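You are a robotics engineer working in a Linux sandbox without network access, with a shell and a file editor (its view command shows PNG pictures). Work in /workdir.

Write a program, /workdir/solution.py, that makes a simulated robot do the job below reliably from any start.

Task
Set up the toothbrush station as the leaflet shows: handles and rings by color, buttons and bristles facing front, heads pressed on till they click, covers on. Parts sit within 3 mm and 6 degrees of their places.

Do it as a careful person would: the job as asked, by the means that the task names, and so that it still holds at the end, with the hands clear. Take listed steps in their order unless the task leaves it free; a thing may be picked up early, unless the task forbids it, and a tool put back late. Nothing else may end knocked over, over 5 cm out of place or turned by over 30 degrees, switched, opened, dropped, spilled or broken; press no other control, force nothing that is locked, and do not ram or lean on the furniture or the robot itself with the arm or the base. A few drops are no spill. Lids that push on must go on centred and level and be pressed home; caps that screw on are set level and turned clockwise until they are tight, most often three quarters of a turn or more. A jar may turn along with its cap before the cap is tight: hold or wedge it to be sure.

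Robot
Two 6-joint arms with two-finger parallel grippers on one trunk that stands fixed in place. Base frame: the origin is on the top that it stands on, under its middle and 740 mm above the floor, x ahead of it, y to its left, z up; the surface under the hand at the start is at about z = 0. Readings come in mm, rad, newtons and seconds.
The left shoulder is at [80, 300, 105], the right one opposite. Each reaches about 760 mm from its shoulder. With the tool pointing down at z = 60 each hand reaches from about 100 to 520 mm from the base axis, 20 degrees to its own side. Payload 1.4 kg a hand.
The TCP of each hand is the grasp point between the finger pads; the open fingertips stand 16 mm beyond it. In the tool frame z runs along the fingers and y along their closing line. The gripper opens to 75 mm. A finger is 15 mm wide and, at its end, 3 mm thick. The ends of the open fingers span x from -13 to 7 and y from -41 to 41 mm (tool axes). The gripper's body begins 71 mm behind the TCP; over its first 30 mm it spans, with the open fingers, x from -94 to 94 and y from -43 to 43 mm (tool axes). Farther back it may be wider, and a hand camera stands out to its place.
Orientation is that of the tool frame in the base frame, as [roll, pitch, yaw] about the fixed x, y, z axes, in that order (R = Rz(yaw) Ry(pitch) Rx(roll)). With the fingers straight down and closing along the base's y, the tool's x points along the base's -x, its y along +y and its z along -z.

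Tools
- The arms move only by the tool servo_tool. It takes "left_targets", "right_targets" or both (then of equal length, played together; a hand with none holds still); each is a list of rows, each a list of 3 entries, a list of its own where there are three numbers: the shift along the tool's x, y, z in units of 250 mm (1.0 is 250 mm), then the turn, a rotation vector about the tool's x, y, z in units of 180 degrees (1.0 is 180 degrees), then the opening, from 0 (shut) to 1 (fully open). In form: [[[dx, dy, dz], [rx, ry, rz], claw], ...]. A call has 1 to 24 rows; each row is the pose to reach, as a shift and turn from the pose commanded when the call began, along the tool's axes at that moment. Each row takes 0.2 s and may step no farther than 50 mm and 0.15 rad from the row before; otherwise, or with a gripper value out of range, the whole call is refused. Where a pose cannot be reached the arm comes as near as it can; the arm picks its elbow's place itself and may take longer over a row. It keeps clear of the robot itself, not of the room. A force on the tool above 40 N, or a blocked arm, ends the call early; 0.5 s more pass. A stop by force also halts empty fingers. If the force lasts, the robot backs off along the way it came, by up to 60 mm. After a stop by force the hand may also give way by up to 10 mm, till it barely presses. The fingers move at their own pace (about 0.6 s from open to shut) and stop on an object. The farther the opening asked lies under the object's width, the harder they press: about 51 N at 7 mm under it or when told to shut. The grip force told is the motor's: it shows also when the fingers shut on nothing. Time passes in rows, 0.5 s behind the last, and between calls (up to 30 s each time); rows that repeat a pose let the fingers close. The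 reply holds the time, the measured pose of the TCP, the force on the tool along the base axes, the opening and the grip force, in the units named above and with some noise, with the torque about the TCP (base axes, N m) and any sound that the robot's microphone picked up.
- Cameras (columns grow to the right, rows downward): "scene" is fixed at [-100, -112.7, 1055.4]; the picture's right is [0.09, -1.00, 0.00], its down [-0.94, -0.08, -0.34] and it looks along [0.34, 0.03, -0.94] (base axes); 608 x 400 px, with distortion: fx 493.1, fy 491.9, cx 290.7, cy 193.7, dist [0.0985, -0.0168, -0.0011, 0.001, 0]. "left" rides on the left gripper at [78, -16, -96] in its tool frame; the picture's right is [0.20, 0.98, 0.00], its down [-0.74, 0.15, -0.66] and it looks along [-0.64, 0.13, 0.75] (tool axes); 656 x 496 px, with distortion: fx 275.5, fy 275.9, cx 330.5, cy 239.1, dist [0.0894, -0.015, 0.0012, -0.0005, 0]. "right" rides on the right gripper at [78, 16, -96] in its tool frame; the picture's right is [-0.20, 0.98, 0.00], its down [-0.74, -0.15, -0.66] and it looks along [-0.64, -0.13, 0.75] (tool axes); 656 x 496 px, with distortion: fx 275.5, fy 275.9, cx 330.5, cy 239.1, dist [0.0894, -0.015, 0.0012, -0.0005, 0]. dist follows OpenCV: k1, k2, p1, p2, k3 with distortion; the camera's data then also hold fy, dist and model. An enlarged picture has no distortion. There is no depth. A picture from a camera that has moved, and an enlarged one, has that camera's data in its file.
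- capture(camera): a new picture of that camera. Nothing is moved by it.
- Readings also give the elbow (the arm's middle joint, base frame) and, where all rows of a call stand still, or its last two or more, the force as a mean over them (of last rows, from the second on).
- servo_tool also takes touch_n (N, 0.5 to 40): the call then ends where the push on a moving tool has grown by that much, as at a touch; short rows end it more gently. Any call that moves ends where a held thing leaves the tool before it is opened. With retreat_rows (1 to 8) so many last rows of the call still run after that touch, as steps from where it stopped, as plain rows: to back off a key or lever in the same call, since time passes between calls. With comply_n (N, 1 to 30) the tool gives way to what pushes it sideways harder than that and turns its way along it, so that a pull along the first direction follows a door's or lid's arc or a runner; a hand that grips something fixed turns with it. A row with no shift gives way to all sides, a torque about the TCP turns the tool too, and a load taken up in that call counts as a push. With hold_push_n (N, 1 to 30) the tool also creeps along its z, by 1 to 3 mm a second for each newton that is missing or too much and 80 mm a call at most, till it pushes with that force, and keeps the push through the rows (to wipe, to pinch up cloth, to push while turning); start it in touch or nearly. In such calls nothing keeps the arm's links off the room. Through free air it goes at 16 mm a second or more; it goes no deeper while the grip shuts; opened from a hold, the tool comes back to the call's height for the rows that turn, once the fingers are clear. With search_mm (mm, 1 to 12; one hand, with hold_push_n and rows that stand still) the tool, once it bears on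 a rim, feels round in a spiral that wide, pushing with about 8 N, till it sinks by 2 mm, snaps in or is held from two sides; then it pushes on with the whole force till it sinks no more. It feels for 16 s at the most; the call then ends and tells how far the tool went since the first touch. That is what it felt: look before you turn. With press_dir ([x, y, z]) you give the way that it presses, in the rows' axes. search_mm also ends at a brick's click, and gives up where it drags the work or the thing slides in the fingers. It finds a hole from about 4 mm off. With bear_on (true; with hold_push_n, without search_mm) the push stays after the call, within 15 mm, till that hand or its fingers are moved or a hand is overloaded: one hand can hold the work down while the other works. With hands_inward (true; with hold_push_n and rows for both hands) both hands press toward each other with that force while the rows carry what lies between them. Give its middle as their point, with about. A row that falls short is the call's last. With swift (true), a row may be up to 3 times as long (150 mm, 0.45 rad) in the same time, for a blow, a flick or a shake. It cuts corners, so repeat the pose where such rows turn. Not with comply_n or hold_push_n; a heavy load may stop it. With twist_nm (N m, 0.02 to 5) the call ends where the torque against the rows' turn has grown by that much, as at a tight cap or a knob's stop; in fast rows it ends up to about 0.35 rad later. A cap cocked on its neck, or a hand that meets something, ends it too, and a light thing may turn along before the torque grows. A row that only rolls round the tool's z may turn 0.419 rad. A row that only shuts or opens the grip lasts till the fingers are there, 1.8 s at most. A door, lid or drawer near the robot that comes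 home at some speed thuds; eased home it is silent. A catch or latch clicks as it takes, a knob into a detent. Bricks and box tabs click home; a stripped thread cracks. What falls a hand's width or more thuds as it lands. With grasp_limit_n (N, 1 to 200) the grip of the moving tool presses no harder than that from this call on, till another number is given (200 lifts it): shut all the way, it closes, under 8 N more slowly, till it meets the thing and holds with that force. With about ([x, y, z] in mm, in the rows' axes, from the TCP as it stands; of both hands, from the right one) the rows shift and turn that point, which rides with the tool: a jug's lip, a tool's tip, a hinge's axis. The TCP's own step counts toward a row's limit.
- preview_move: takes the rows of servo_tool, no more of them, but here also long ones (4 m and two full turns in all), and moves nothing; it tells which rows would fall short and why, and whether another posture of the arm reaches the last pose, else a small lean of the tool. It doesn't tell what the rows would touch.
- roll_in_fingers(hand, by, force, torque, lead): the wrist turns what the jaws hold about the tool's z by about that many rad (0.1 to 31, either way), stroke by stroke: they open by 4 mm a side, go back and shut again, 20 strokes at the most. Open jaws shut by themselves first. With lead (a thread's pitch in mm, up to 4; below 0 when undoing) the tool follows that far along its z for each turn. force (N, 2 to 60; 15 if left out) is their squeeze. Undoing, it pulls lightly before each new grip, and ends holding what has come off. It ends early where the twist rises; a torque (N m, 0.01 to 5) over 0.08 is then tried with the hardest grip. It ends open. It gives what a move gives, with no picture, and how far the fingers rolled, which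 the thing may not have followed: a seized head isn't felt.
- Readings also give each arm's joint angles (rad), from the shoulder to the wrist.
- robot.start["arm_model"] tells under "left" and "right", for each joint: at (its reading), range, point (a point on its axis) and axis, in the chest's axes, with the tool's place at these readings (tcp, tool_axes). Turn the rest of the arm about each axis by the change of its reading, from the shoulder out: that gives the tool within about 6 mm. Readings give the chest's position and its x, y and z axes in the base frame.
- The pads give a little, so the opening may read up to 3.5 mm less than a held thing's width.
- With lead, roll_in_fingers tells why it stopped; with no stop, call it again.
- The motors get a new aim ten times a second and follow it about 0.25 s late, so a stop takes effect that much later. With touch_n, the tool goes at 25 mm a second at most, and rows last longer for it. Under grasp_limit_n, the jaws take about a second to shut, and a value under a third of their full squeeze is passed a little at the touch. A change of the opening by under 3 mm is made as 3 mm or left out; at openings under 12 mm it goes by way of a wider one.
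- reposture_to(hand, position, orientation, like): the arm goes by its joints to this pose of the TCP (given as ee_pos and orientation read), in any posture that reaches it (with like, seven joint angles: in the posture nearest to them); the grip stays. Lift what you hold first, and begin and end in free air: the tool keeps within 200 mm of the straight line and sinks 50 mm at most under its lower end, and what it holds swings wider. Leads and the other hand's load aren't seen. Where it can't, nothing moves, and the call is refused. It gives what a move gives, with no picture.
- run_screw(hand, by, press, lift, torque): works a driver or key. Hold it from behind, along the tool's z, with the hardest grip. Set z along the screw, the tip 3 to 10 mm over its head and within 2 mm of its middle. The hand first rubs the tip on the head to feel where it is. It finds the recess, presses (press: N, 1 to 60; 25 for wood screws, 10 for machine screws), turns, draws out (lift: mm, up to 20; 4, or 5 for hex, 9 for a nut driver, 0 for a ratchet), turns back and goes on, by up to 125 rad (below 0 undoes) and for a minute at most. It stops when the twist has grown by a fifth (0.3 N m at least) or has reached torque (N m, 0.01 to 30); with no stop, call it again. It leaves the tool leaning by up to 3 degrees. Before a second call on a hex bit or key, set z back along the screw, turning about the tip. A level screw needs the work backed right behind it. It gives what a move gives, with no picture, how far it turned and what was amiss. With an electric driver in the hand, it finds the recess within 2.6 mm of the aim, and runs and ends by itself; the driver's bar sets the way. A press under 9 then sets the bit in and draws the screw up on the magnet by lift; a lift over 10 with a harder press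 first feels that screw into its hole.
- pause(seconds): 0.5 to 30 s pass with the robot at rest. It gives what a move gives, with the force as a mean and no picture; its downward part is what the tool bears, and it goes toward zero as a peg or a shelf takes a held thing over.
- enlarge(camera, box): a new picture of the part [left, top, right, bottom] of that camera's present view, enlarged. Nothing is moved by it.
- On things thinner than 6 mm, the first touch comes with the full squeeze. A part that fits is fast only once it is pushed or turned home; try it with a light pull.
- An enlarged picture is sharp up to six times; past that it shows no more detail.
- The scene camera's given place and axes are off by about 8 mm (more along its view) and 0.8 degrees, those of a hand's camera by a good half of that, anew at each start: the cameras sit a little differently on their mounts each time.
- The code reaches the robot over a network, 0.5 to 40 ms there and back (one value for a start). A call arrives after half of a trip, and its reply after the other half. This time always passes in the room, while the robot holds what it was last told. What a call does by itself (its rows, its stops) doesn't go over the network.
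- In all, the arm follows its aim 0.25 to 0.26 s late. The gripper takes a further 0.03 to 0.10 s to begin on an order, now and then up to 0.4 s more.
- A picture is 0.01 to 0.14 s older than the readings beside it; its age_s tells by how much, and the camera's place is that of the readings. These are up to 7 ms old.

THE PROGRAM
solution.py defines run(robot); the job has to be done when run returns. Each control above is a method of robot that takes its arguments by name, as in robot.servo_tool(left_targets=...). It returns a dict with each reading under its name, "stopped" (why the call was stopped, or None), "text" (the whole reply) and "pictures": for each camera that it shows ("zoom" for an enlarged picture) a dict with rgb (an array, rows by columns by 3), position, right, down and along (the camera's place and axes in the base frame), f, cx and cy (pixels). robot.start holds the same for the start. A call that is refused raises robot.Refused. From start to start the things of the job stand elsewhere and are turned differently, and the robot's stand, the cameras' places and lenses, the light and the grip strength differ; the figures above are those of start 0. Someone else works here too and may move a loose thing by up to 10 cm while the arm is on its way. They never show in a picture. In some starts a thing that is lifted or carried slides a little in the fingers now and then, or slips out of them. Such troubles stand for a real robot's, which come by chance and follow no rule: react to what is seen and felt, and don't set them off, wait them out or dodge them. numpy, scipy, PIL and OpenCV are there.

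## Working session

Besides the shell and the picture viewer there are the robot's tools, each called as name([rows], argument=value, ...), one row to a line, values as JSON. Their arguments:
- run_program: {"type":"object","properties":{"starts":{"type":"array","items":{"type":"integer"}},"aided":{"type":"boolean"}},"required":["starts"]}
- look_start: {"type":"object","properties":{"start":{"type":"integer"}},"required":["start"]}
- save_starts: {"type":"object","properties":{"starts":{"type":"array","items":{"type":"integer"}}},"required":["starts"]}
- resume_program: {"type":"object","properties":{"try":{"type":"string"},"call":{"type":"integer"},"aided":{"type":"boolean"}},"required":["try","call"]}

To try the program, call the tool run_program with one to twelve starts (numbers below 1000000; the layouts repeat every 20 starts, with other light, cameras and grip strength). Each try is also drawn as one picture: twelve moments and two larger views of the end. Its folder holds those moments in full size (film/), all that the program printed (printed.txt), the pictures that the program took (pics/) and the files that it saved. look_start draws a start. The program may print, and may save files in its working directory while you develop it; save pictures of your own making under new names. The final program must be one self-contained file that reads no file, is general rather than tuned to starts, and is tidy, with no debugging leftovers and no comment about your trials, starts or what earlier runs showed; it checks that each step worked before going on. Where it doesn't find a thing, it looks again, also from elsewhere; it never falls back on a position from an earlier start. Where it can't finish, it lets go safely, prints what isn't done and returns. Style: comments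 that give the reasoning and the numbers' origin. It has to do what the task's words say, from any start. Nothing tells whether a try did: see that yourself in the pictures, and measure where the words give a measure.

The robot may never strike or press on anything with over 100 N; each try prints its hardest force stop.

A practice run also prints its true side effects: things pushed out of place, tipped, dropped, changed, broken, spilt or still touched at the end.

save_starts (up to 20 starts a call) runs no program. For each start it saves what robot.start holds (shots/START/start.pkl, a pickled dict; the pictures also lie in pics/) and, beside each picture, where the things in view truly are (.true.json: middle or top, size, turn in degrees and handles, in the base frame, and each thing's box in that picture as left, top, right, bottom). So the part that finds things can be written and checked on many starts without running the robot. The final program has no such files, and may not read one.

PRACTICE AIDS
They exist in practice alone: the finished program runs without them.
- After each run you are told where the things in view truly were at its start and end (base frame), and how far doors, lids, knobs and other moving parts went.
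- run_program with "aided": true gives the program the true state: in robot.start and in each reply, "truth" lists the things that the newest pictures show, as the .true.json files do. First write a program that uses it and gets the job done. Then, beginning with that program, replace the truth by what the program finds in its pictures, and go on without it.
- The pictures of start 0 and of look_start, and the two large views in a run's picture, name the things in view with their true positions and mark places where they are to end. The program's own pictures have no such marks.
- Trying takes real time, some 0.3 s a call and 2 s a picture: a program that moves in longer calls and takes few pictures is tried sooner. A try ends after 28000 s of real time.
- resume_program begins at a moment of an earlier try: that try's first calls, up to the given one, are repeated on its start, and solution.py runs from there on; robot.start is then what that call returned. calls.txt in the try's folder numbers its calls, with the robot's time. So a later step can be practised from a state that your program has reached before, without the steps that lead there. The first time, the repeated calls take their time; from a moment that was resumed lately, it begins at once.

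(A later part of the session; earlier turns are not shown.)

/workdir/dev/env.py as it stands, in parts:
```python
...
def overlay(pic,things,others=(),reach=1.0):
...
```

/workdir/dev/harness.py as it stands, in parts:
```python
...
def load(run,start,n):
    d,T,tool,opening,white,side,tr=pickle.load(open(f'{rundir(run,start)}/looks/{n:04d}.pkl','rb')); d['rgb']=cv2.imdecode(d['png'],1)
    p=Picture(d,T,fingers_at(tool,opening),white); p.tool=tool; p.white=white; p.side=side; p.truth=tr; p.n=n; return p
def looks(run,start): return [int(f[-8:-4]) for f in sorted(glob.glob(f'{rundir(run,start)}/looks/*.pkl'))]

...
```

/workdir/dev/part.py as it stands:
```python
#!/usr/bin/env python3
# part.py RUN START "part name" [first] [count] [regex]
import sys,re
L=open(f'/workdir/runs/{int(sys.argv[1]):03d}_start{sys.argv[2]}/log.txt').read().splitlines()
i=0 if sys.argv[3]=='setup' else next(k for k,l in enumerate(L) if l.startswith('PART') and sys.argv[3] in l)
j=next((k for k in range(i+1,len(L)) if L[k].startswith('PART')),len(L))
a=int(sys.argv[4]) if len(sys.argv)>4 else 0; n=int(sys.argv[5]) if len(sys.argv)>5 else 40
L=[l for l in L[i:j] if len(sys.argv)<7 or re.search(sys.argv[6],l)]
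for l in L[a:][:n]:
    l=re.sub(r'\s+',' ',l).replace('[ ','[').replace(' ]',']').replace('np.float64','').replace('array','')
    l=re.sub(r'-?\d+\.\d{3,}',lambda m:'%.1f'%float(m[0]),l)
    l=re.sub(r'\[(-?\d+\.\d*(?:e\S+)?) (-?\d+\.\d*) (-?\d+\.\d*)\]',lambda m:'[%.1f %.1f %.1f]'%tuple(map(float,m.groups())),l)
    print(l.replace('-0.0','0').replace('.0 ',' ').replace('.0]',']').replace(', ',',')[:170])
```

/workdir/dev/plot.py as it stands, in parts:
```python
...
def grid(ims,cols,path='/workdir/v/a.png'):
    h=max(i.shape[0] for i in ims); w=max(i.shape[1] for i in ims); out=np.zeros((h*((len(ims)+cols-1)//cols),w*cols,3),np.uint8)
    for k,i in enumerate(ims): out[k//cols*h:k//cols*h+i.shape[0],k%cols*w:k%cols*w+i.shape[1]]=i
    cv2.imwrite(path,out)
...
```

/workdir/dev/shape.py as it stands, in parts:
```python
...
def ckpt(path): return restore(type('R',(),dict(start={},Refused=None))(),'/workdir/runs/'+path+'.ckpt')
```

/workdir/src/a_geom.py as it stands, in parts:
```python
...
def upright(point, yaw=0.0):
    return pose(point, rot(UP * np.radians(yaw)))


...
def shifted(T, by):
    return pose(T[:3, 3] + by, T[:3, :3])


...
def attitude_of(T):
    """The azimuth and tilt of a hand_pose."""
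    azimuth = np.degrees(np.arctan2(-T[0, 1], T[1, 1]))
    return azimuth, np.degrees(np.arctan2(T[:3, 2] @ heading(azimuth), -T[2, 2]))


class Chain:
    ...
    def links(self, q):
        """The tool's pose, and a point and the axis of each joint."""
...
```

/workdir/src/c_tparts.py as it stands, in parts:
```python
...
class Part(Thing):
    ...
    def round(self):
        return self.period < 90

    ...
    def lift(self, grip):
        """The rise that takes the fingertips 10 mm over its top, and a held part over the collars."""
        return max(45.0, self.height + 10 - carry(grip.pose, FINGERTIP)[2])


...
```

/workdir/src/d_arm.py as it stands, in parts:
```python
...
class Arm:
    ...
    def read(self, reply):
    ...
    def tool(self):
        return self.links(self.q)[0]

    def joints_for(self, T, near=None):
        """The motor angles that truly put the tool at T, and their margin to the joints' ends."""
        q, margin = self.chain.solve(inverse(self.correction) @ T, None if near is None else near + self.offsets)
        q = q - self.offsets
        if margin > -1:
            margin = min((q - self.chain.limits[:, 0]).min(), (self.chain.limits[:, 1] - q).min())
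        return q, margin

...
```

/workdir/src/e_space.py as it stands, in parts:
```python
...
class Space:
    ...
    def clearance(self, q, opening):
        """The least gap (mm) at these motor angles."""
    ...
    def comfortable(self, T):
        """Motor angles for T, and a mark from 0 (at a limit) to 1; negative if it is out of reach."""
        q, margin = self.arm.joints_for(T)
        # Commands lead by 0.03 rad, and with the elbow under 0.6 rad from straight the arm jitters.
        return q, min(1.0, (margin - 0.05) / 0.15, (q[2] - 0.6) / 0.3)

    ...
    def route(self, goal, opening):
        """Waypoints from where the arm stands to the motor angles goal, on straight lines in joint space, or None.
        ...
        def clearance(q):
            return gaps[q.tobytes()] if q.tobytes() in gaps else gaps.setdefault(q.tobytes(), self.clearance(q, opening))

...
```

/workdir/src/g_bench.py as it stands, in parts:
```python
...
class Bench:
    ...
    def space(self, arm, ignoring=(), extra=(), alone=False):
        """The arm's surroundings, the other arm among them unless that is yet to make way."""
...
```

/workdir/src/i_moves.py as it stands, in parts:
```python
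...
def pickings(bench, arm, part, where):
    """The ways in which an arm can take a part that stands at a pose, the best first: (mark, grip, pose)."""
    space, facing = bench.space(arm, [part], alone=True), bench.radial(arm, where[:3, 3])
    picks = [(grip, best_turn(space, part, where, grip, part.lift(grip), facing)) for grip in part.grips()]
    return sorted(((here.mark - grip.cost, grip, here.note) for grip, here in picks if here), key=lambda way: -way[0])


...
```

View /workdir/runs/029_start7/film.png

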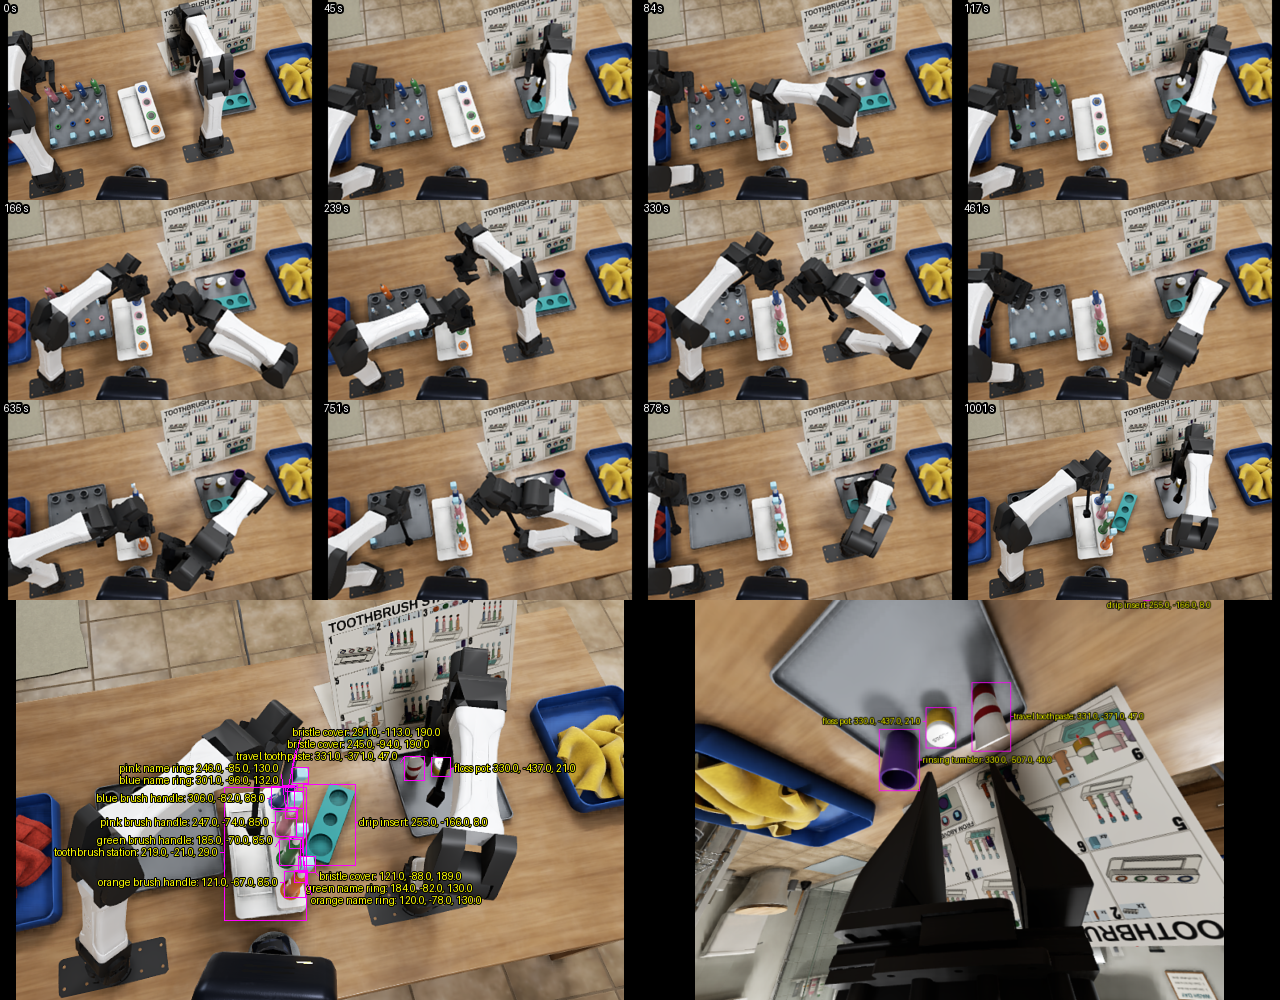

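```bash
cd /workdir; python3 dev/part.py 29 7 drip 0 16; cat > /tmp/t2.py <<'EOF'
exec(open('/workdir/dev/env.py').read())
os.chdir('/tmp')
b=ckpt('029_start7/p15'); part=b.sundries[0]; part.pose=upright((257,-163,0),-31)
arm=b.left
for a in b.arms: a.correction=np.eye(4); a.q=a.joints_for(PARKS[a.side])[0]; a.opening=75
for mark,grip,where in pickings(b,arm,part,part.pose)[:4]:
    goal=shifted(where@grip.pose,part.lift(grip)*UP); sp=b.space(arm)
    q,m=sp.comfortable(goal); print(round(mark,2),attitude_of(goal),goal[:3,3],q,m,sp.clearance(q,75),sp.clearance(q,31))
    r=sp.route(q,75)
    if r is None: print('none'); continue
    for a_,b_ in zip(r,r[1:]):
        print('  leg',b_,[round(sp.clearance(x,75)) for x in np.linspace(a_,b_,12)])
print(arm.chain.limits.T)
EOF
python3 /tmp/t2.py
```

```text
PART drip insert
 restage right drip insert 2.3 ((90.0),(22.0)) [259 -160 0] -30.0
 round 4 of 4 [-1 0.6 0.4] [0.5 0.3 0.2] [0 0 0] 0.6 731
 examine drip insert [242.3 -444.6 4.7] -88.2 0.3 moved [-0.2 -0.1 0.3] [0 -0.1 -0.1] 0.86 False 732
 examine drip insert [242.2 -445.1 4.8] -88.3 0.4 moved [-0.1 -0.5 0] [-0.2 0.1 -0.1] 0.85 False 734
 gripped 20.6 [-0.7 0.1 0.3] ((1.1),(22.1)) 39.6
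 examine drip insert [240.4 -443.3 43.1] -88.4 0.8 moved [-0.2 -0.1 -0.2] [0.1 0.3 0.2] 0.91 False 738
 round 5 of 6 [-1.5 2 -4] [0 0.7 0.1] [0 0 0] 0 741
 examine drip insert [255.6 -159.8 39.2] -30 1.4 moved [-0.1 -0.1 0.1] [-0.2 0.2 0.3] 0.93 False 742
 restage left drip insert 4.3 ((0),(30.0)) [501 104 0] -90.0
 STOP call 750 left out of reach [335 -53.6 131.9] [-1.6 8.6 -0.1]
 TROUBLE the left arm was stopped on its way: out of reach 750
 restage left drip insert 3.3 ((0),(30.0)) [501 104 0] -90.0
 STOP call 752 left out of reach [334.8 -54.3 132.4] [-1.6 8.9 0.4]
 TROUBLE the left arm was stopped on its way: out of reach 752
 restage left drip insert 2.3 ((0),(30.0)) [501 104 0] -90.0
-0.63 (np.float64(-31.0), np.float64(29.999999999999996)) [ 253.02 -160.61   69.36] [1.26 0.65 1.19 0.83 1.91 0.66] 1.0 19.72853631183871 19.72853631183871
  leg [1.31 0.65 0.61 1.25 2.05 0.63] [25, 25, 25, 25, 25, 25, 25, 25, 25, 25, 25, 25]
  leg [1.26 0.65 1.19 0.83 1.91 0.66] [25, 25, 25, 25, 25, 25, 25, 25, 25, 25, 22, 20]
-0.77 (np.float64(-31.0), np.float64(25.999999999999996)) [ 254.07 -161.24   69.45] [1.24 0.72 1.06 0.95 1.86 0.66] 1.0 21.067541822552343 21.067541822552343
  leg [1.3  0.49 0.84 1.24 2.01 0.65] [25, 25, 25, 25, 25, 25, 25, 25, 19, 25, 22, 25]
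  leg [1.24 0.72 1.06 0.95 1.86 0.66] [25, 22, 16, 9, 11, 13, 15, 18, 21, 20, 22, 21]
-0.9 (np.float64(-31.0), np.float64(22.0)) [ 255.11 -161.87   69.46] [1.23 0.8  0.91 1.07 1.82 0.66] 1.0 25.0 25.0
  leg [1.35 0.28 0.96 1.21 2.13 0.64] [25, 25, 25, 25, 25, 25, 25, 25, 25, 25, 25, 25]
  leg [1.27 0.68 0.77 1.18 1.95 0.65] [25, 25, 25, 25, 25, 25, 25, 23, 17, 17, 19, 24]
  leg [1.23 0.8  0.91 1.07 1.82 0.66] [24, 25, 25, 25, 25, 25, 25, 25, 25, 25, 25, 25]
-0.98 (np.float64(-31.0), np.float64(34.00000000000001)) [ 251.99 -159.99   69.18] [1.28 0.59 1.31 0.72 1.96 0.66] 1.0 18.757752780312728 18.757752780312728
  leg [1.33 0.53 0.84 1.07 2.1  0.62] [25, 25, 25, 25, 25, 25, 25, 25, 20, 24, 23, 25]
  leg [1.28 0.59 1.31 0.72 1.96 0.66] [25, 25, 25, 25, 25, 21, 20, 20, 20, 20, 21, 19]
[[-2.58 -1.54  0.03 -1.54  0.03 -2.06]
 [ 3.02  2.06  3.05  1.54  3.11  2.06]]
```

```bash
cd /workdir; cat > /tmp/t2.py <<'EOF'
exec(open('/workdir/dev/env.py').read())
os.chdir('/tmp')
b=ckpt('029_start7/p15'); part=b.sundries[0]; part.pose=upright((257,-163,0),-30)
arm=b.left
print(arm.opening,arm.tool[:3,3],b.right.tool[:3,3])
for a in b.arms: a.correction=np.eye(4); a.q=a.joints_for(PARKS[a.side])[0]
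for mark,grip,where in pickings(b,arm,part,part.pose)[:1]:
    goal=shifted(where@grip.pose,part.lift(grip)*UP); sp=b.space(arm)
    q,m=sp.comfortable(goal); print(round(mark,2),attitude_of(goal),goal[:3,3],q,m,sp.clearance(q,75),sp.clearance(q,31))
    r=sp.route(q,31.6)
    for a_,b_ in zip(r,r[1:]):
        print('  leg',b_)
        for x in np.linspace(a_,b_,14): T=arm.links(x)[0]; print('    ',x,T[:3,3],np.round(attitude_of(T)),round(sp.clearance(x,31.6)))
EOF
python3 /tmp/t2.py; sed -n 744,752p runs/029_start7/calls.txt
```

```text
28.1 [125.16 -29.85 257.78] [   8.43 -138.64  232.17]
-0.64 (np.float64(-29.999999999999996), np.float64(29.999999999999996)) [ 252.98 -160.68   69.36] [1.26 0.66 1.18 0.84 1.92 0.68] 1.0 22.2902988952481 22.430275377467034
  leg [1.32 0.41 0.99 1.12 2.07 0.66]
     [ 0.16 -0.24  1.64  1.35  1.6   0.08] [290. 270. 220.] [-5. 20.] 25
     [ 0.25 -0.19  1.59  1.33  1.64  0.13] [304.11 249.76 223.5 ] [-7. 21.] 25
     [ 0.34 -0.14  1.54  1.31  1.67  0.17] [316.46 226.72 226.52] [-9. 22.] 25
     [ 0.43 -0.09  1.49  1.3   1.71  0.22] [326.61 201.05 229.08] [-11.  24.] 25
     [ 0.52 -0.04  1.44  1.28  1.74  0.26] [334.16 172.99 231.15] [-13.  25.] 25
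     [0.61 0.01 1.39 1.26 1.78 0.31] [338.73 142.84 232.75] [-15.  27.] 25
     [0.7  0.06 1.34 1.24 1.82 0.35] [339.97 110.93 233.89] [-16.  29.] 25
     [0.79 0.11 1.29 1.23 1.85 0.39] [337.6   77.66 234.56] [-18.  31.] 25
     [0.88 0.16 1.24 1.21 1.89 0.44] [331.35  43.47 234.77] [-20.  32.] 25
     [0.97 0.21 1.19 1.19 1.92 0.48] [321.04   8.83 234.54] [-22.  34.] 25
     [1.05 0.26 1.14 1.17 1.96 0.53] [306.53 -25.74 233.87] [-24.  36.] 16
     [1.14 0.31 1.09 1.16 2.   0.57] [287.77 -59.73 232.77] [-26.  38.] 18
     [1.23 0.36 1.04 1.14 2.03 0.62] [264.75 -92.59 231.26] [-28.  40.] 25
     [1.32 0.41 0.99 1.12 2.07 0.66] [ 237.54 -123.78  229.35] [-30.  42.] 22
  leg [1.26 0.66 1.18 0.84 1.92 0.68]
     [1.32 0.41 0.99 1.12 2.07 0.66] [ 237.54 -123.78  229.35] [-30.  42.] 22
     [1.32 0.43 1.   1.1  2.06 0.66] [ 239.18 -128.68  217.67] [-30.  41.] 15
     [1.31 0.45 1.02 1.08 2.05 0.67] [ 240.77 -133.25  205.84] [-30.  40.] 11
     [1.31 0.47 1.03 1.06 2.03 0.67] [ 242.29 -137.48  193.88] [-30.  39.] 9
     [1.3  0.49 1.05 1.03 2.02 0.67] [ 243.75 -141.36  181.79] [-30.  38.] 11
     [1.3  0.51 1.06 1.01 2.01 0.67] [ 245.14 -144.9   169.6 ] [-30.  37.] 14
     [1.29 0.52 1.08 0.99 2.   0.67] [ 246.45 -148.09  157.3 ] [-30.  37.] 13
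     [1.29 0.54 1.09 0.97 1.99 0.67] [ 247.67 -150.94  144.91] [-30.  36.] 10
     [1.29 0.56 1.11 0.95 1.98 0.67] [ 248.81 -153.43  132.45] [-30.  35.] 10
     [1.28 0.58 1.12 0.93 1.96 0.67] [ 249.85 -155.58  119.92] [-30.  34.] 13
     [1.28 0.6  1.14 0.91 1.95 0.67] [ 250.79 -157.38  107.33] [-30.  33.] 16
     [1.27 0.62 1.15 0.88 1.94 0.68] [ 251.63 -158.82   94.7 ] [-30.  32.] 19
     [1.27 0.64 1.17 0.86 1.93 0.68] [ 252.36 -159.92   82.04] [-30.  31.] 21
     [1.26 0.66 1.18 0.84 1.92 0.68] [ 252.98 -160.68   69.35] [-30.  30.] 22
744 892.4 s servo_tool
745 893.9 s servo_tool
746 894.8 s servo_tool
747 896.1 s servo_tool
748 898.1 s servo_tool
749 908.1 s servo_tool
750 915.8 s servo_tool
751 923.8 s servo_tool
752 931.7 s servo_tool
```

```bash
cd /workdir; for r in 028 029; do echo $r; grep -h "restage" runs/${r}_*/log.txt | grep -v cover | sed -E 's/np.float64//g; s/\.[0-9]{3,}//g; s/ +/ /g' | sort | uniq -c | sort -k4 | cut -c1-100 | head -42; done
```

```text
028
      1  restage right drip insert 1.7 ((90.0), (22.0)) [457. 4.21 0. ] 0.0
      1  restage right drip insert 2.8 ((90.0), (22.0)) [457. -13.58 0. ] -30
      1  restage left drip insert 3.8 ((-0.0), (29)) [501. 70.21 0. ] -90
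      1  restage left drip insert 4.6 ((-0.0), (34)) [501. 30.42 0. ] -90
      1  restage right drip insert 5.5 ((90.0), (25)) [479. 13.5 0. ] -90
      1  restage right drip insert 6.0 ((90.0), (25)) [457. 16.53 0. ] -90
      1  restage right drip insert 6.7 ((90.0), (34)) [501. 1.03 0. ] -90
      1  restage right floss 6.9 ((90.0), (38.0)) [215. 125. 4.] -30
      1  restage right floss 7.0 ((90.0), (38.0)) [281. 156.35 4. ] -45
      1  restage right floss 7.0 ((90.0), (38.0)) [281. 168.42 4. ] -45
      1  restage right floss 7.1 ((90.0), (38.0)) [303. 157.74 4. ] -45
      1  restage right floss 7.4 ((90.0), (38.0)) [237. 135.61 4. ] -45
      1  restage right pink ring 4.9 ((90.0), (6)) [413. -65.23 0. ] -45
      1  restage right pink ring 5.3 ((90.0), (18.0)) [435. 0.77 0. ] -14
      1  restage right toothpaste 6.5 ((90.0), (34)) [281. 102.62 4. ] -90
      1  restage right toothpaste 6.7 ((90.0), (34)) [237. 105.98 4. ] -30
      1  restage right toothpaste 6.8 ((90.0), (34)) [237. 112.8 4. ] -30
      1  restage right toothpaste 6.8 ((90.0), (34)) [237. 113.48 4. ] -30
      1  restage right toothpaste 6.9 ((90.0), (34)) [237. 115.44 4. ] -30
      1  restage right tumbler 7.7 ((90.0), (34)) [237. 127.91 4. ] -14
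      1  restage right tumbler 7.8 ((90.0), (34)) [281. 167.32 4. ] -30
      1  restage right tumbler 7.8 ((90.0), (34)) [303. 138.85 4. ] -30
      1  restage right tumbler 7.8 ((90.0), (34)) [303. 155.31 4. ] -30
      1  restage right tumbler 7.8 ((90.0), (34)) [303. 155.96 4. ] -30
029
      1  restage left blue handle 5.4 ((90.0), (46.0)) [259. 131.08 4. ] -149
      1  restage right drip insert -0.2 ((90.0), (14.0)) [391. -74.8 0. ] -149
      1  restage right drip insert -0.4 ((180.0), (14.0)) [435. -8.8 0. ] -120
      1  restage right drip insert -0.6 ((-0.0), (10.0)) [259. -81.21 0. ] 0.0
      1  restage left drip insert -0.7 ((-0.0), (29)) [501. 104.01 0. ] -90
      1  restage left drip insert -0.8 ((-0.0), (29)) [303. 182.84 4. ] -90
      1  restage left drip insert -1.7 ((-0.0), (29)) [501. 104.01 0. ] -90
      1  restage left drip insert -1.8 ((-0.0), (29)) [303. 182.84 4. ] -90
      1  restage left drip insert -2.7 ((-0.0), (29)) [501. 104.01 0. ] -90
      1  restage left drip insert -2.8 ((-0.0), (29)) [303. 182.84 4. ] -90
      1  restage left drip insert -3.7 ((-0.0), (29)) [501. 104.01 0. ] -90
      1  restage left drip insert -3.8 ((-0.0), (29)) [303. 182.84 4. ] -90
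      1  restage left drip insert -4.7 ((-0.0), (29)) [501. 104.01 0. ] -90
      1  restage left drip insert -4.8 ((-0.0), (29)) [303. 182.84 4. ] -90
      1  restage left drip insert -5.7 ((-0.0), (29)) [501. 104.01 0. ] -90
      1  restage left drip insert -5.8 ((-0.0), (29)) [303. 182.84 4. ] -90
      1  restage left drip insert -6.7 ((-0.0), (29)) [501. 104.01 0. ] -90
      1  restage left drip insert -6.8 ((-0.0), (29)) [303. 182.84 4. ] -90
      1  restage right drip insert 0.2 ((-0.0), (18.0)) [ 281. -140.8 0. ] 150.0
      1  restage left drip insert 0.2 ((-0.0), (29)) [303. 182.84 4. ] -90
      1  restage left drip insert 0.3 ((-0.0), (29)) [501. 104.01 0. ] -90
      1  restage right drip insert 0.6 ((180.0), (14.0)) [435. -8.8 0. ] -120
      1  restage right drip insert 0.8 ((90.0), (14.0)) [391. -74.8 0. ] -149
      1  restage left drip insert 1.2 ((-0.0), (29)) [303. 182.84 4. ] -90
      1  restage left drip insert 1.3 ((-0.0), (29)) [501. 104.01 0. ] -90
      1  restage right drip insert 1.6 ((180.0), (14.0)) [435. -8.8 0. ] -120
      1  restage left drip insert 1.7 ((180.0), (-18.0)) [479. 292.79 0. ] -90
      1  restage right drip insert 1.8 ((90.0), (14.0)) [391. -74.8 0. ] -149
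      1  restage left drip insert 2.0 ((-0.0), (34)) [479. 160.79 0. ] -90
      1  restage left drip insert 2.2 ((-0.0), (29)) [303. 182.84 4. ] -90
      1  restage left drip insert 2.3 ((-0.0), (29)) [501. 104.01 0. ] -90
      1  restage right drip insert 2.3 ((90.0), (22.0)) [ 259. -159.99 0. ] -30
      1  restage right drip insert 2.4 ((90.0), (22.0)) [ 259. -169.16 0. ] -30
      1  restage right drip insert 2.6 ((180.0), (14.0)) [435. -8.8 0. ] -120
      1  restage right drip insert 2.8 ((90.0), (14.0)) [391. -74.8 0. ] -149
      1  restage left drip insert 3.0 ((-0.0), (34)) [479. 160.79 0. ] -90
      1  restage left drip insert 3.2 ((-0.0), (29)) [303. 182.84 4. ] -90
      1  restage left drip insert 3.3 ((-0.0), (29)) [501. 104.01 0. ] -90
      1  restage right drip insert 3.6 ((180.0), (14.0)) [435. -8.8 0. ] -120
      1  restage left drip insert 3.8 ((-0.0), (34)) [435. 34.15 0. ] -120
      1  restage right drip insert 3.8 ((90.0), (14.0)) [391. -74.8 0. ] -149
      1  restage left drip insert 4.0 ((-0.0), (34)) [479. 160.79 0. ] -90
```

```bash
cd /workdir; python3 dev/part.py 29 5 "blue handle" 0 34
```

```text
PART blue handle
 plan 3.8 ((90.0),(30.0)) ((-88.8),(30.0))
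 round 4 of 4 [-0.9 -1.1 2.1] [-0.8 -0.4 -0.1] [0.2 0.2 0] 0.8 116
 examine blue handle [385.2 227.4 2.5] -87.5 0.4 moved [-1.8 0.1 0.4] [0 0.1 0.4] 0.96 False 117
 examine blue handle [385.1 227.8 2.5] -87 0.3 moved [-0.1 0.4 -0.1] [-0.1 -0.1 0.5] 0.94 False 119
 gripped 24.8 [0.2 0.8 1.5] ((2.8),(29.8)) 43.9
 examine blue handle [384.4 226.9 41.9] -87 2.2 moved [-0.9 -0.7 1.7] [-0.4 1.5 0] 0.48 True 125
 post 490 (2.0,([239.11,-94.53,123.09]),((46.0),(44.0)))
 watch [0.6 3 -0.7] 0.91 127
 measure [0.3 -1.5 42.1] [0.3 -0.1 0.1] moved [1.1 0.1 -1.1] [0.1 -0.1 -1.9] [-0.2 -0.5 -2.1] [[0.54,0.81],[0.88,0.74]] 129
 measure [-0.7 0 26.3] [0 0 -0.7] moved [0 0.1 0] [-0.2 0.8 0.6] [-0.2 0.8 -0.3] [[0.75,0.78],[1.0,0.98]] 135
 thread 24 [0.5 20.8] [-1.1 1.3 0.3]
 press 5 [1.6 3.7 19.5] [-3.9 2.5 1.2] 24.8 False
 measure [-0.1 0.2 21.1] [-0.6 -0.1 0.2] moved [0.9 0.2 -0.9] [-1.3 -0.7 0.2] [-1.1 -0.2 -0.6] [[0.48,0.88],[0.85,0.84]] 141
 measure [0.3 -0.3 25.1] [0.2 0.5 0.2] moved [0 0 0.2] [0.2 -0.3 0.5] [0.1 -0.7 0.2] [[0.76,0.78],[0.97,0.96]] 146
 thread 24 [0.8 20.4] [0.2 0.6 -0.6]
 press 5 [0.9 1.8 19.1] [-1.8 1.2 3] 24.8 False
 measure [-0.6 0.1 20.7] [-0.2 0 0.1] moved [0.4 -0.3 -0.2] [-0.5 0 -0.3] [-0.8 -0.1 -0.5] [[0.51,0.83],[0.89,0.83]] 152
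 measure [0.6 0.5 26.5] [0.6 0.6 -0.8] moved [0.2 0.1 0.7] [0.8 0.1 0.1] [0.6 -0.5 0.1] [[0.76,0.86],[0.93,0.97]] 157
 measure [-0.4 -0.4 24.7] [0.4 0.8 -0.7] moved [1 0 1.2] [-0.3 0 0.5] [-0.4 -0.1 0.4] [[0.73,0.85],[0.98,0.95]] 161
 thread 24 [0.6 18.2] [0 1.5 -1]
 press 5 [0.5 -0.5 16.5] [-5 2.8 1.4] 24.8 False
 measure [-0.1 0.1 18.6] [0.2 0.2 -0.2] moved [-0.2 0.3 0.2] [0 0.6 -0.5] [-0.3 0.4 -0.6] [[0.56,0.86],[0.85,0.86]] 167
 TROUBLE the blue handle doesn't go onto its place 169
 round 6 of 6 [1.6 2.3 0.9] [-0.3 0.1 0.5] [2.3 -2 0] 1 171
 examine blue handle [307.8 194.1 51.5] 179.7 1.1 moved [0.6 -0.4 -1.5] [0.6 -0.5 0] 0.57 True 172
 plan 3.42 ((90.0),(30.0)) ((-88.7),(30.6))
 round 7 of 7 [2.1 0.4 2.7] [0 -0.4 0] [0.5 -0.9 0] 1.5 181
 examine blue handle [301.2 193.2 3.9] 175.8 0.1 moved [0.3 -0.2 0.2] [0.1 -0.1 -5] 0.94 False 182
 examine blue handle [300.1 193.6 3.3] 175.8 0.3 moved [-1.1 0.4 -0.6] [-0.2 -0.2 0] 0.88 False 184
 gripped 24.8 [-0.5 -0.8 -0.4] ((-93.7),(30.0)) 43.9
 examine blue handle [300.5 192.7 45.2] 175.5 0.7 moved [-0.2 -1.2 -0.4] [0.5 -0.5 -0.3] 0.82 False 190
 post 483 (2.0,([239.6 ,-95.78,148.26]),((47.0),(56.0)))
 watch [-0.4 3.6 -1.7] 0.97 192
```

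```bash
cd /workdir; cat dev/show.py; python3 dev/show.py 29 5 2 640 135 136 141 142
```

```text
#!/usr/bin/env python3
# show.py RUN START cols width n1 n2 ...   (upright)
exec(open('/workdir/dev/env.py').read())
from plot import *
run,start,cols,w=sys.argv[1:5]; w=int(w); ims=[]; al=looks(run,start); ns=[]
for a in sys.argv[5:]:
    lo,hi=(a.split('-')*2)[:2]; ns+=[n for n in al if int(lo)<=n<=int(hi)]
for n in ns:
    p=load(run,start,n); im=cv2.resize(overlay(p,[]),(w,w*496//656),interpolation=cv2.INTER_AREA)[::-1,::-1].copy(); cv2.putText(im,f'{n} {p.side[0]}',(5,20),0,.6,(0,255,255),2); ims.append(im)
grid(ims,int(cols)); print(ns)
[135, 136, 141, 142]
```

View /workdir/v/a.png

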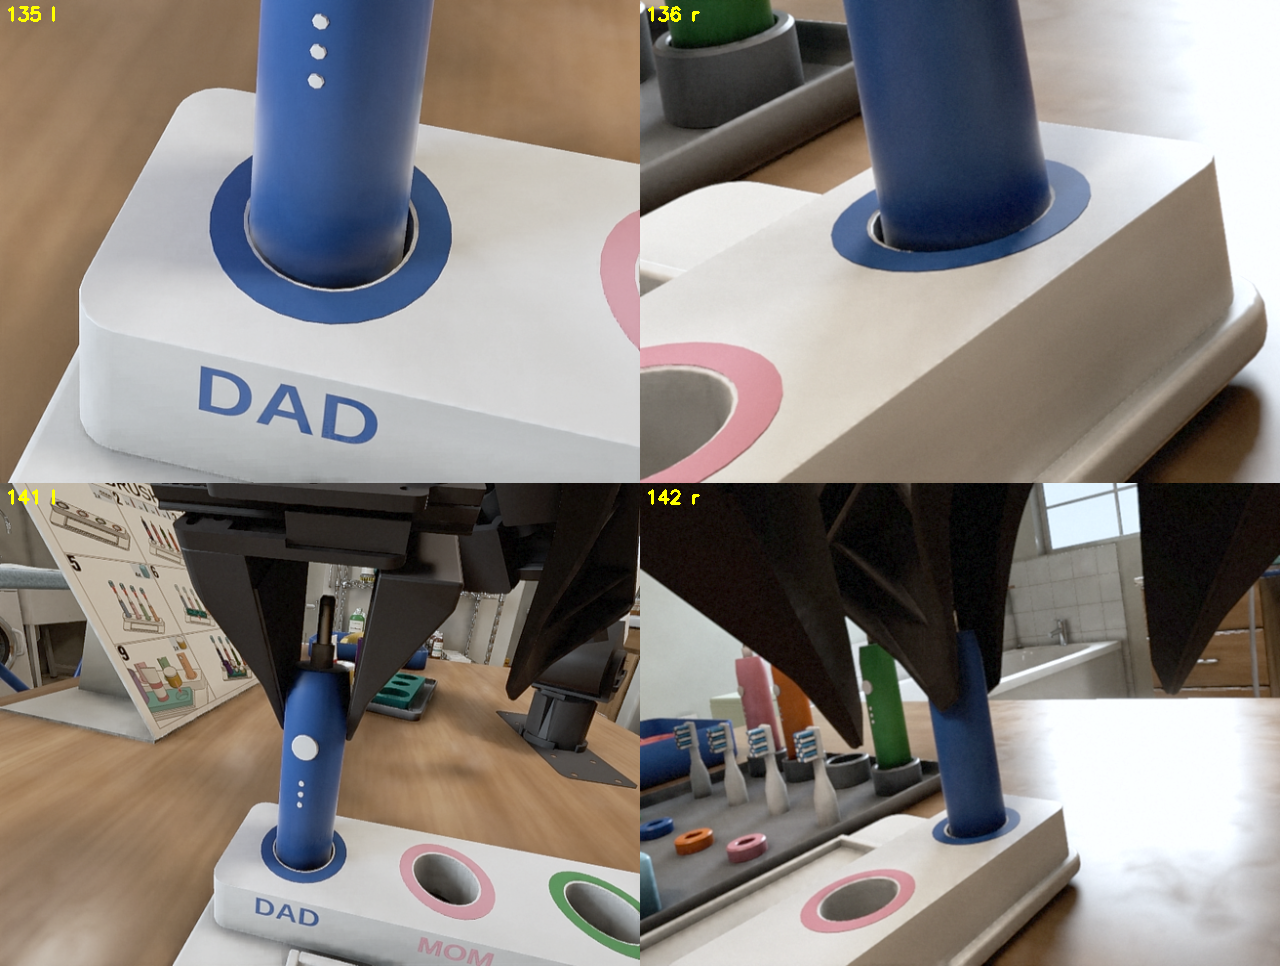

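```bash
cd /workdir; cat > dev/held.py <<'EOF'
import sys,glob,re
for d in sorted(glob.glob(f'/workdir/runs/{int(sys.argv[1]):03d}_*'),key=lambda d:int(d.split('start')[1])):
    L=open(d+'/log.txt').read().splitlines(); out=[]
    for a,b in zip(L,L[1:]):
        if a.startswith('  gripped') and 'examine' in b:
            m=re.match(r'\s*examine (.*?) \[.*moved \[(.*?)\] \[(.*?)\] (\S+) (\S+) (\d+)',b)
            mv=[float(x) for x in m[2].split()]
            if float(m[4])<0.72 or max(map(abs,mv))>3: out.append(f"{m[1].replace(' of the','').replace(' brush','')} {m[4]} dz{mv[2]:.0f} #{m[6]}")
    print(d.split('_')[-1],'; '.join(out))
EOF
python3 dev/held.py 29; python3 dev/held.py 28
```

```text
start1 
start2 pink handle 0.54 dz-1 #171
start3 
start4 tumbler 0.71 dz1 #1282
start5 blue handle 0.48 dz2 #125
start6 
start7 
start8 
start10 orange handle 0.43 dz1 #252
start11 blue handle 0.39 dz1 #140; orange handle 0.66 dz-0 #378; head blue 0.71 dz0 #591; head orange 0.4 dz2 #714
start12 
start13 cover blue 0.92 dz-2 #584; tumbler 0.64 dz0 #1101
start1 green ring 0.62 dz0 #331; head green 0.81 dz-3 #477
start2 blue ring 0.54 dz3 #292
start3 cover blue 0.85 dz-4 #582; drip insert 0.7 dz0 #793; tumbler 0.69 dz-2 #832
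start4 
start5 blue ring 0.35 dz-0 #553
start6 green ring 0.63 dz1 #419
start7 green ring 0.67 dz-1 #321; cover blue 0.47 dz-0 #564; cover pink 0.86 dz-3 #597; cover green 0.66 dz0 #656; tumbler 0.67 dz-2 #778; tumbler 0.77 dz-3 #799
start8 
start9 head blue 0.77 dz-4 #411
start10 green ring 0.56 dz-1 #943
start11 orange handle 0.41 dz-2 #220; orange ring 0.45 dz-0 #460
start13 head pink 0.69 dz0 #569
```

```bash
cd /workdir; cat > dev/multi.py <<'EOF'
#!/usr/bin/env python3
# multi.py cols width run:start:n ...
exec(open('/workdir/dev/env.py').read())
from plot import *
cols,w=sys.argv[1:3]; w=int(w); ims=[]
for a in sys.argv[3:]:
    run,start,n=a.split(':'); n=min(looks(run,start),key=lambda k:abs(k-int(n)))
    p=load(run,start,n); im=cv2.resize(overlay(p,[]),(w,w*496//656),interpolation=cv2.INTER_AREA)[::-1,::-1].copy(); cv2.putText(im,f'{start}:{n} {p.side[0]}',(5,20),0,.6,(0,255,255),2); ims.append(im)
grid(ims,int(cols))
EOF
python3 dev/multi.py 4 380 29:5:119 29:5:125 29:2:165 29:2:171 29:10:246 29:10:252 29:11:134 29:11:140 29:11:708 29:11:714 29:1:160 29:11:378
```

```text
(no output)
```

View /workdir/v/a.png

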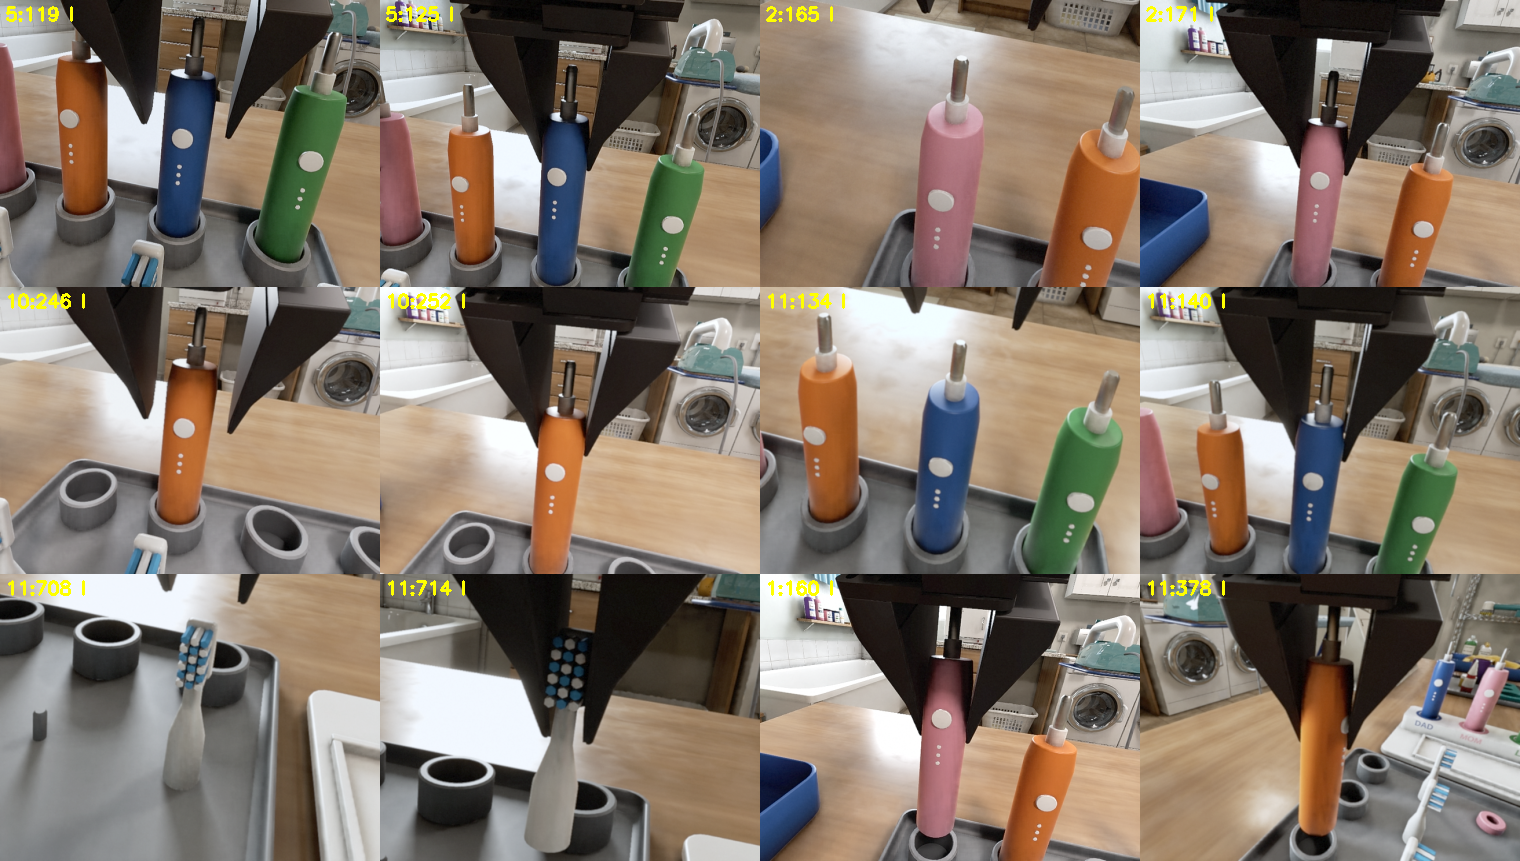

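```bash
cd /workdir; python3 dev/part.py 29 11 "orange handle" 0 14; python3 dev/part.py 29 11 "orange handle" 0 40 'askew|TRUTH'; grep "scan orange handle" runs/029_start11/log.txt | cut -c1-150;  echo; grep -n "TRUTH" runs/029_start4/log.txt | cut -c1-250 | awk 'NR%4==0'
```

```text
PART orange handle
 plan 2.88 ((110.0),(22.0)) ((-73.1),(22.5))
 round 4 of 4 [5.3 -1.9 1] [-0.1 0 -0.1] [-1 0.3 0] 1.4 371
 examine orange handle [366.2 212.7 3.5] 178.3 0.4 moved [0.1 -0.1 0] [0 0 -0.8] 0.77 True 372
 examine orange handle [366.7 209.9 1] 178.7 0.7 moved [0.5 -2.9 -2.5] [0 0.3 0.4] 0.76 True 374
 gripped 24.8 [-0.4 -0.5 -0.4] ((-71.3),(22.0)) 43.9
 examine orange handle [365.3 210.6 41.9] 179 2.9 moved [-1.1 0.3 -0.5] [1.9 1.1 0] 0.66 True 378
 post 415 ((1.74),([82.75,-171.53,119.06]),((52.0),(44.0)))
 watch [4 -4.9 -1.5] 0.99 380
 measure [1.1 -4.5 39.9] [1.2 0.8 0.1] moved [1.8 -0.1 -1.4] [0 -2.1 0.7] [0.1 -2.2 -0.8] [[0.69,0.83],[0.9,0.94]] 382
 measure [-0.8 -0.6 25.9] [0 0.3 0.1] moved [0.1 -0.1 -0.4] [-1.1 0.4 0.2] [-1.4 -0.1 -0.8] [[1.0,0.96],[1.0,1]] 388
 measure [-0.1 -0.2 26.4] [0.3 0.2 0.9] moved [0.2 -0.1 -0.2] [0 0.3 0.2] [-0.3 -0.1 -0.1] [[0.99,0.97],[0.99,0.99]] 392
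 thread 24 [0.7 19.4] [-0.9 2 -2.1]
 press 5 [0.1 -1.2 0.8] [-0.6 -1 1.5] 24.8 False
 askew 0.3
 TRUTH [('station',229,-22,18,180,0),('handle',134,-59,82,-91,0)]
  scan orange handle [364. 214.] 0.73 (array([366.65, 216.72,   4.54]), -94) 25
  scan orange handle [356. 212.] 0.75 (array([360.84, 213.3 ,   2.54]), 179) 116

150:  TRUTH [('station', 216, -17, 18, 180, 0), ('handle', 120, -54, 82, 85, 0)]
251:  TRUTH [('station', 216, -17, 18, 180, 0), ('handle', 120, -54, 82, 85, 0), ('ring', 121, -54, 129, -148, 0)]
354:  TRUTH [('station', 216, -17, 18, 180, 0), ('handle', 120, -54, 82, 85, 0), ('ring', 120, -54, 129, -147, 0)]
460:  TRUTH [('station', 216, -17, 18, 180, 0), ('cover', 120, -51, 188, 179, 0), ('handle', 120, -54, 82, 85, 0), ('ring', 120, -55, 129, -147, 0)]
812:  TRUTH [('station', 216, -17, 18, 180, 0), ('insert', 217, 11, 20, 180, 0), ('toothpaste', 210, 11, 59, 180, 0)]
```

```bash
cd /workdir; python3 dev/part.py 29 8 "blue ring" 0 24;  grep "TRUTH" runs/029_start8/log.txt | head -5 | cut -c1-200; python3 dev/part.py 29 8 setup 0 50 'station|gripped|TROU'
```

```text
PART blue ring
 plan 3.47 ((90.0),(30.0)) ((-92.3),(30.7))
 round 6 of 8 [1.5 2.8 3.6] [-0.5 -0.8 0.1] [-0.3 -0.5 0] 1.5 293
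 examine blue ring [286.5 234.4 3.4] -67.9 0.2 moved [-1.4 -0.6 1.2] [0.2 -0.1 -1.5] 0.95 False 294
 examine blue ring [285.6 233.1 4.1] -67.6 0.3 moved [-0.9 -1.2 0.7] [0.1 0.1 0.3] 0.85 False 296
 gripped 19.6 [0.2 -2 -1.2] ((22.5),(29.9)) 39.5
 examine blue ring [284.2 235.1 48.6] -67.8 0.6 moved [-0.7 -0.2 0.8] [0.1 -0.2 0] 0.99 False 302
 post 403 (2.0,([242.66,-154.16,228.23]),((42.7),(44.0)))
 watch [-0.7 0 3.7] 0.98 304
 measure [3 1.1 48.1] [0.9 0.5 -0.3] moved [-0.7 0.1 1] [1.7 -1.2 -2] [0 0 0] [2.7 -0.7 -2.9] [[0.99,0.17],[0.3,0.99]] 306
 measure [-1.4 -0.3 25.4] [0.2 0.1 -0.5] moved [0 0 0.1] [-0.5 -0.6 1.1] [0 0 0] [-0.3 -0.3 0.2] [[0.95,0.13],[0.34,1]] 312
 thread 27.3 [0.2 24.3] [-0.9 1.8 -1.7]
 measure [-0.5 0 24.5] [0 -0.7 0.9] moved [0 0 0] [-0.4 0 -0.2] [0 0 0] [-0.7 0 -0.2] [[0.98,0.12],[0.3,1]] 315
 thread 27.3 [0.8 24.1] [-1.2 2.2 -1.8]
 measure [-2.9 7.9 23.9] [1.5 1.2 -0.2] moved [-0.1 0 0.1] [1.4 0.4 0.3] [0.1 0 0] [-0.6 0.7 -0.3] [[0.94,0.19],[0.2,0.17]] 322
 measure [-3.6 6.8 21.4] [1.7 0.8 -0.1] moved [-0.1 0 0.1] [1.7 -0.1 1.8] [0.1 0 0.1] [0.1 -0.1 0.3] [[0.94,0.13],[0.31,0.14]] 328
 measure [-0.3 1.2 22.6] [3.8 3.9 -0.2] moved [0 0 -0.1] [-2 0.3 -1] [-0.1 0 0] [0.2 -0.4 0.6] [[0.93,0.16],[0.39,0.99]] 334
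 thread 9.1 [6.2 22.2] [0.6 -1.6 9.3]
 measure [-4.2 6.4 20.7] [1.2 1.9 0.1] moved [-0.2 0.1 0.2] [1.2 0 1] [0 0 0] [0.1 0.2 0.6] [[0.93,0.13],[0.28,0.12]] 337
 measure [-3.5 8 19.1] [2.3 0.5 0.3] moved [-0.2 -0.1 0.2] [2 0.2 1.8] [0.1 0 0.1] [-0.4 0.4 0.8] [[0.89,0.15],[0.27,0.15]] 343
 measure [-1 3.6 21] [3.6 4.8 -0.3] moved [0 0 0] [-2.3 1.3 -1.8] [-0.1 0.1 -0.1] [-0.5 0.6 0] [[0.9,0.12],[0.43,0.98]] 349
 measure [-0.1 4.7 20.5] [2.3 2.9 -0.8] moved [0 0 0] [-0.3 -0.1 0] [0 0 0] [0.5 0.9 0.1] [[0.94,0.16],[0.32,0.98]] 355
 thread 9.1 [7.5 20.2] [-1.3 1.8 8.1]
 measure [-0.3 5.2 20.4] [3.6 4 0.3] moved [0 0 -0.1] [-0.6 -0.4 -0.1] [0 0 0] [0.5 0.6 -0.2] [[0.91,0.13],[0.39,0.99]] 358
  TRUTH [('station', 209, -17, 18, 177, 0), ('handle', 303, -60, 82, 177, 0)]
  TRUTH [('station', 209, -17, 18, 177, 0), ('handle', 238, -57, 82, 177, 0)]
  TRUTH [('station', 209, -17, 18, 177, 0), ('handle', 175, -53, 82, 177, 0)]
  TRUTH [('station', 209, -17, 18, 177, 0), ('handle', 112, -50, 82, 178, 0)]
  TRUTH [('station', 209, -18, 18, 177, 0), ('ring', 312, 153, 14, -112, 34), ('ring', 295, 157, 9, -170, 0)]
station [297.3 -143.2 0] -78.7 goal [215 -13.3 0]
station [310.1 -146.4 0] -75.6 goal [215 -13.3 0]
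gripped 55.9 [309.1 -145.6 0.8] [310.1 -146.4 0] 37
station [224.8 -15.6 0] 178.2 goal [215 -13.3 0]
```

```bash
cd /workdir; python3 dev/multi.py 3 500 29:8:302 29:8:306 29:8:307 29:8:312 29:8:313 29:8:316
```

```text
(no output)
```

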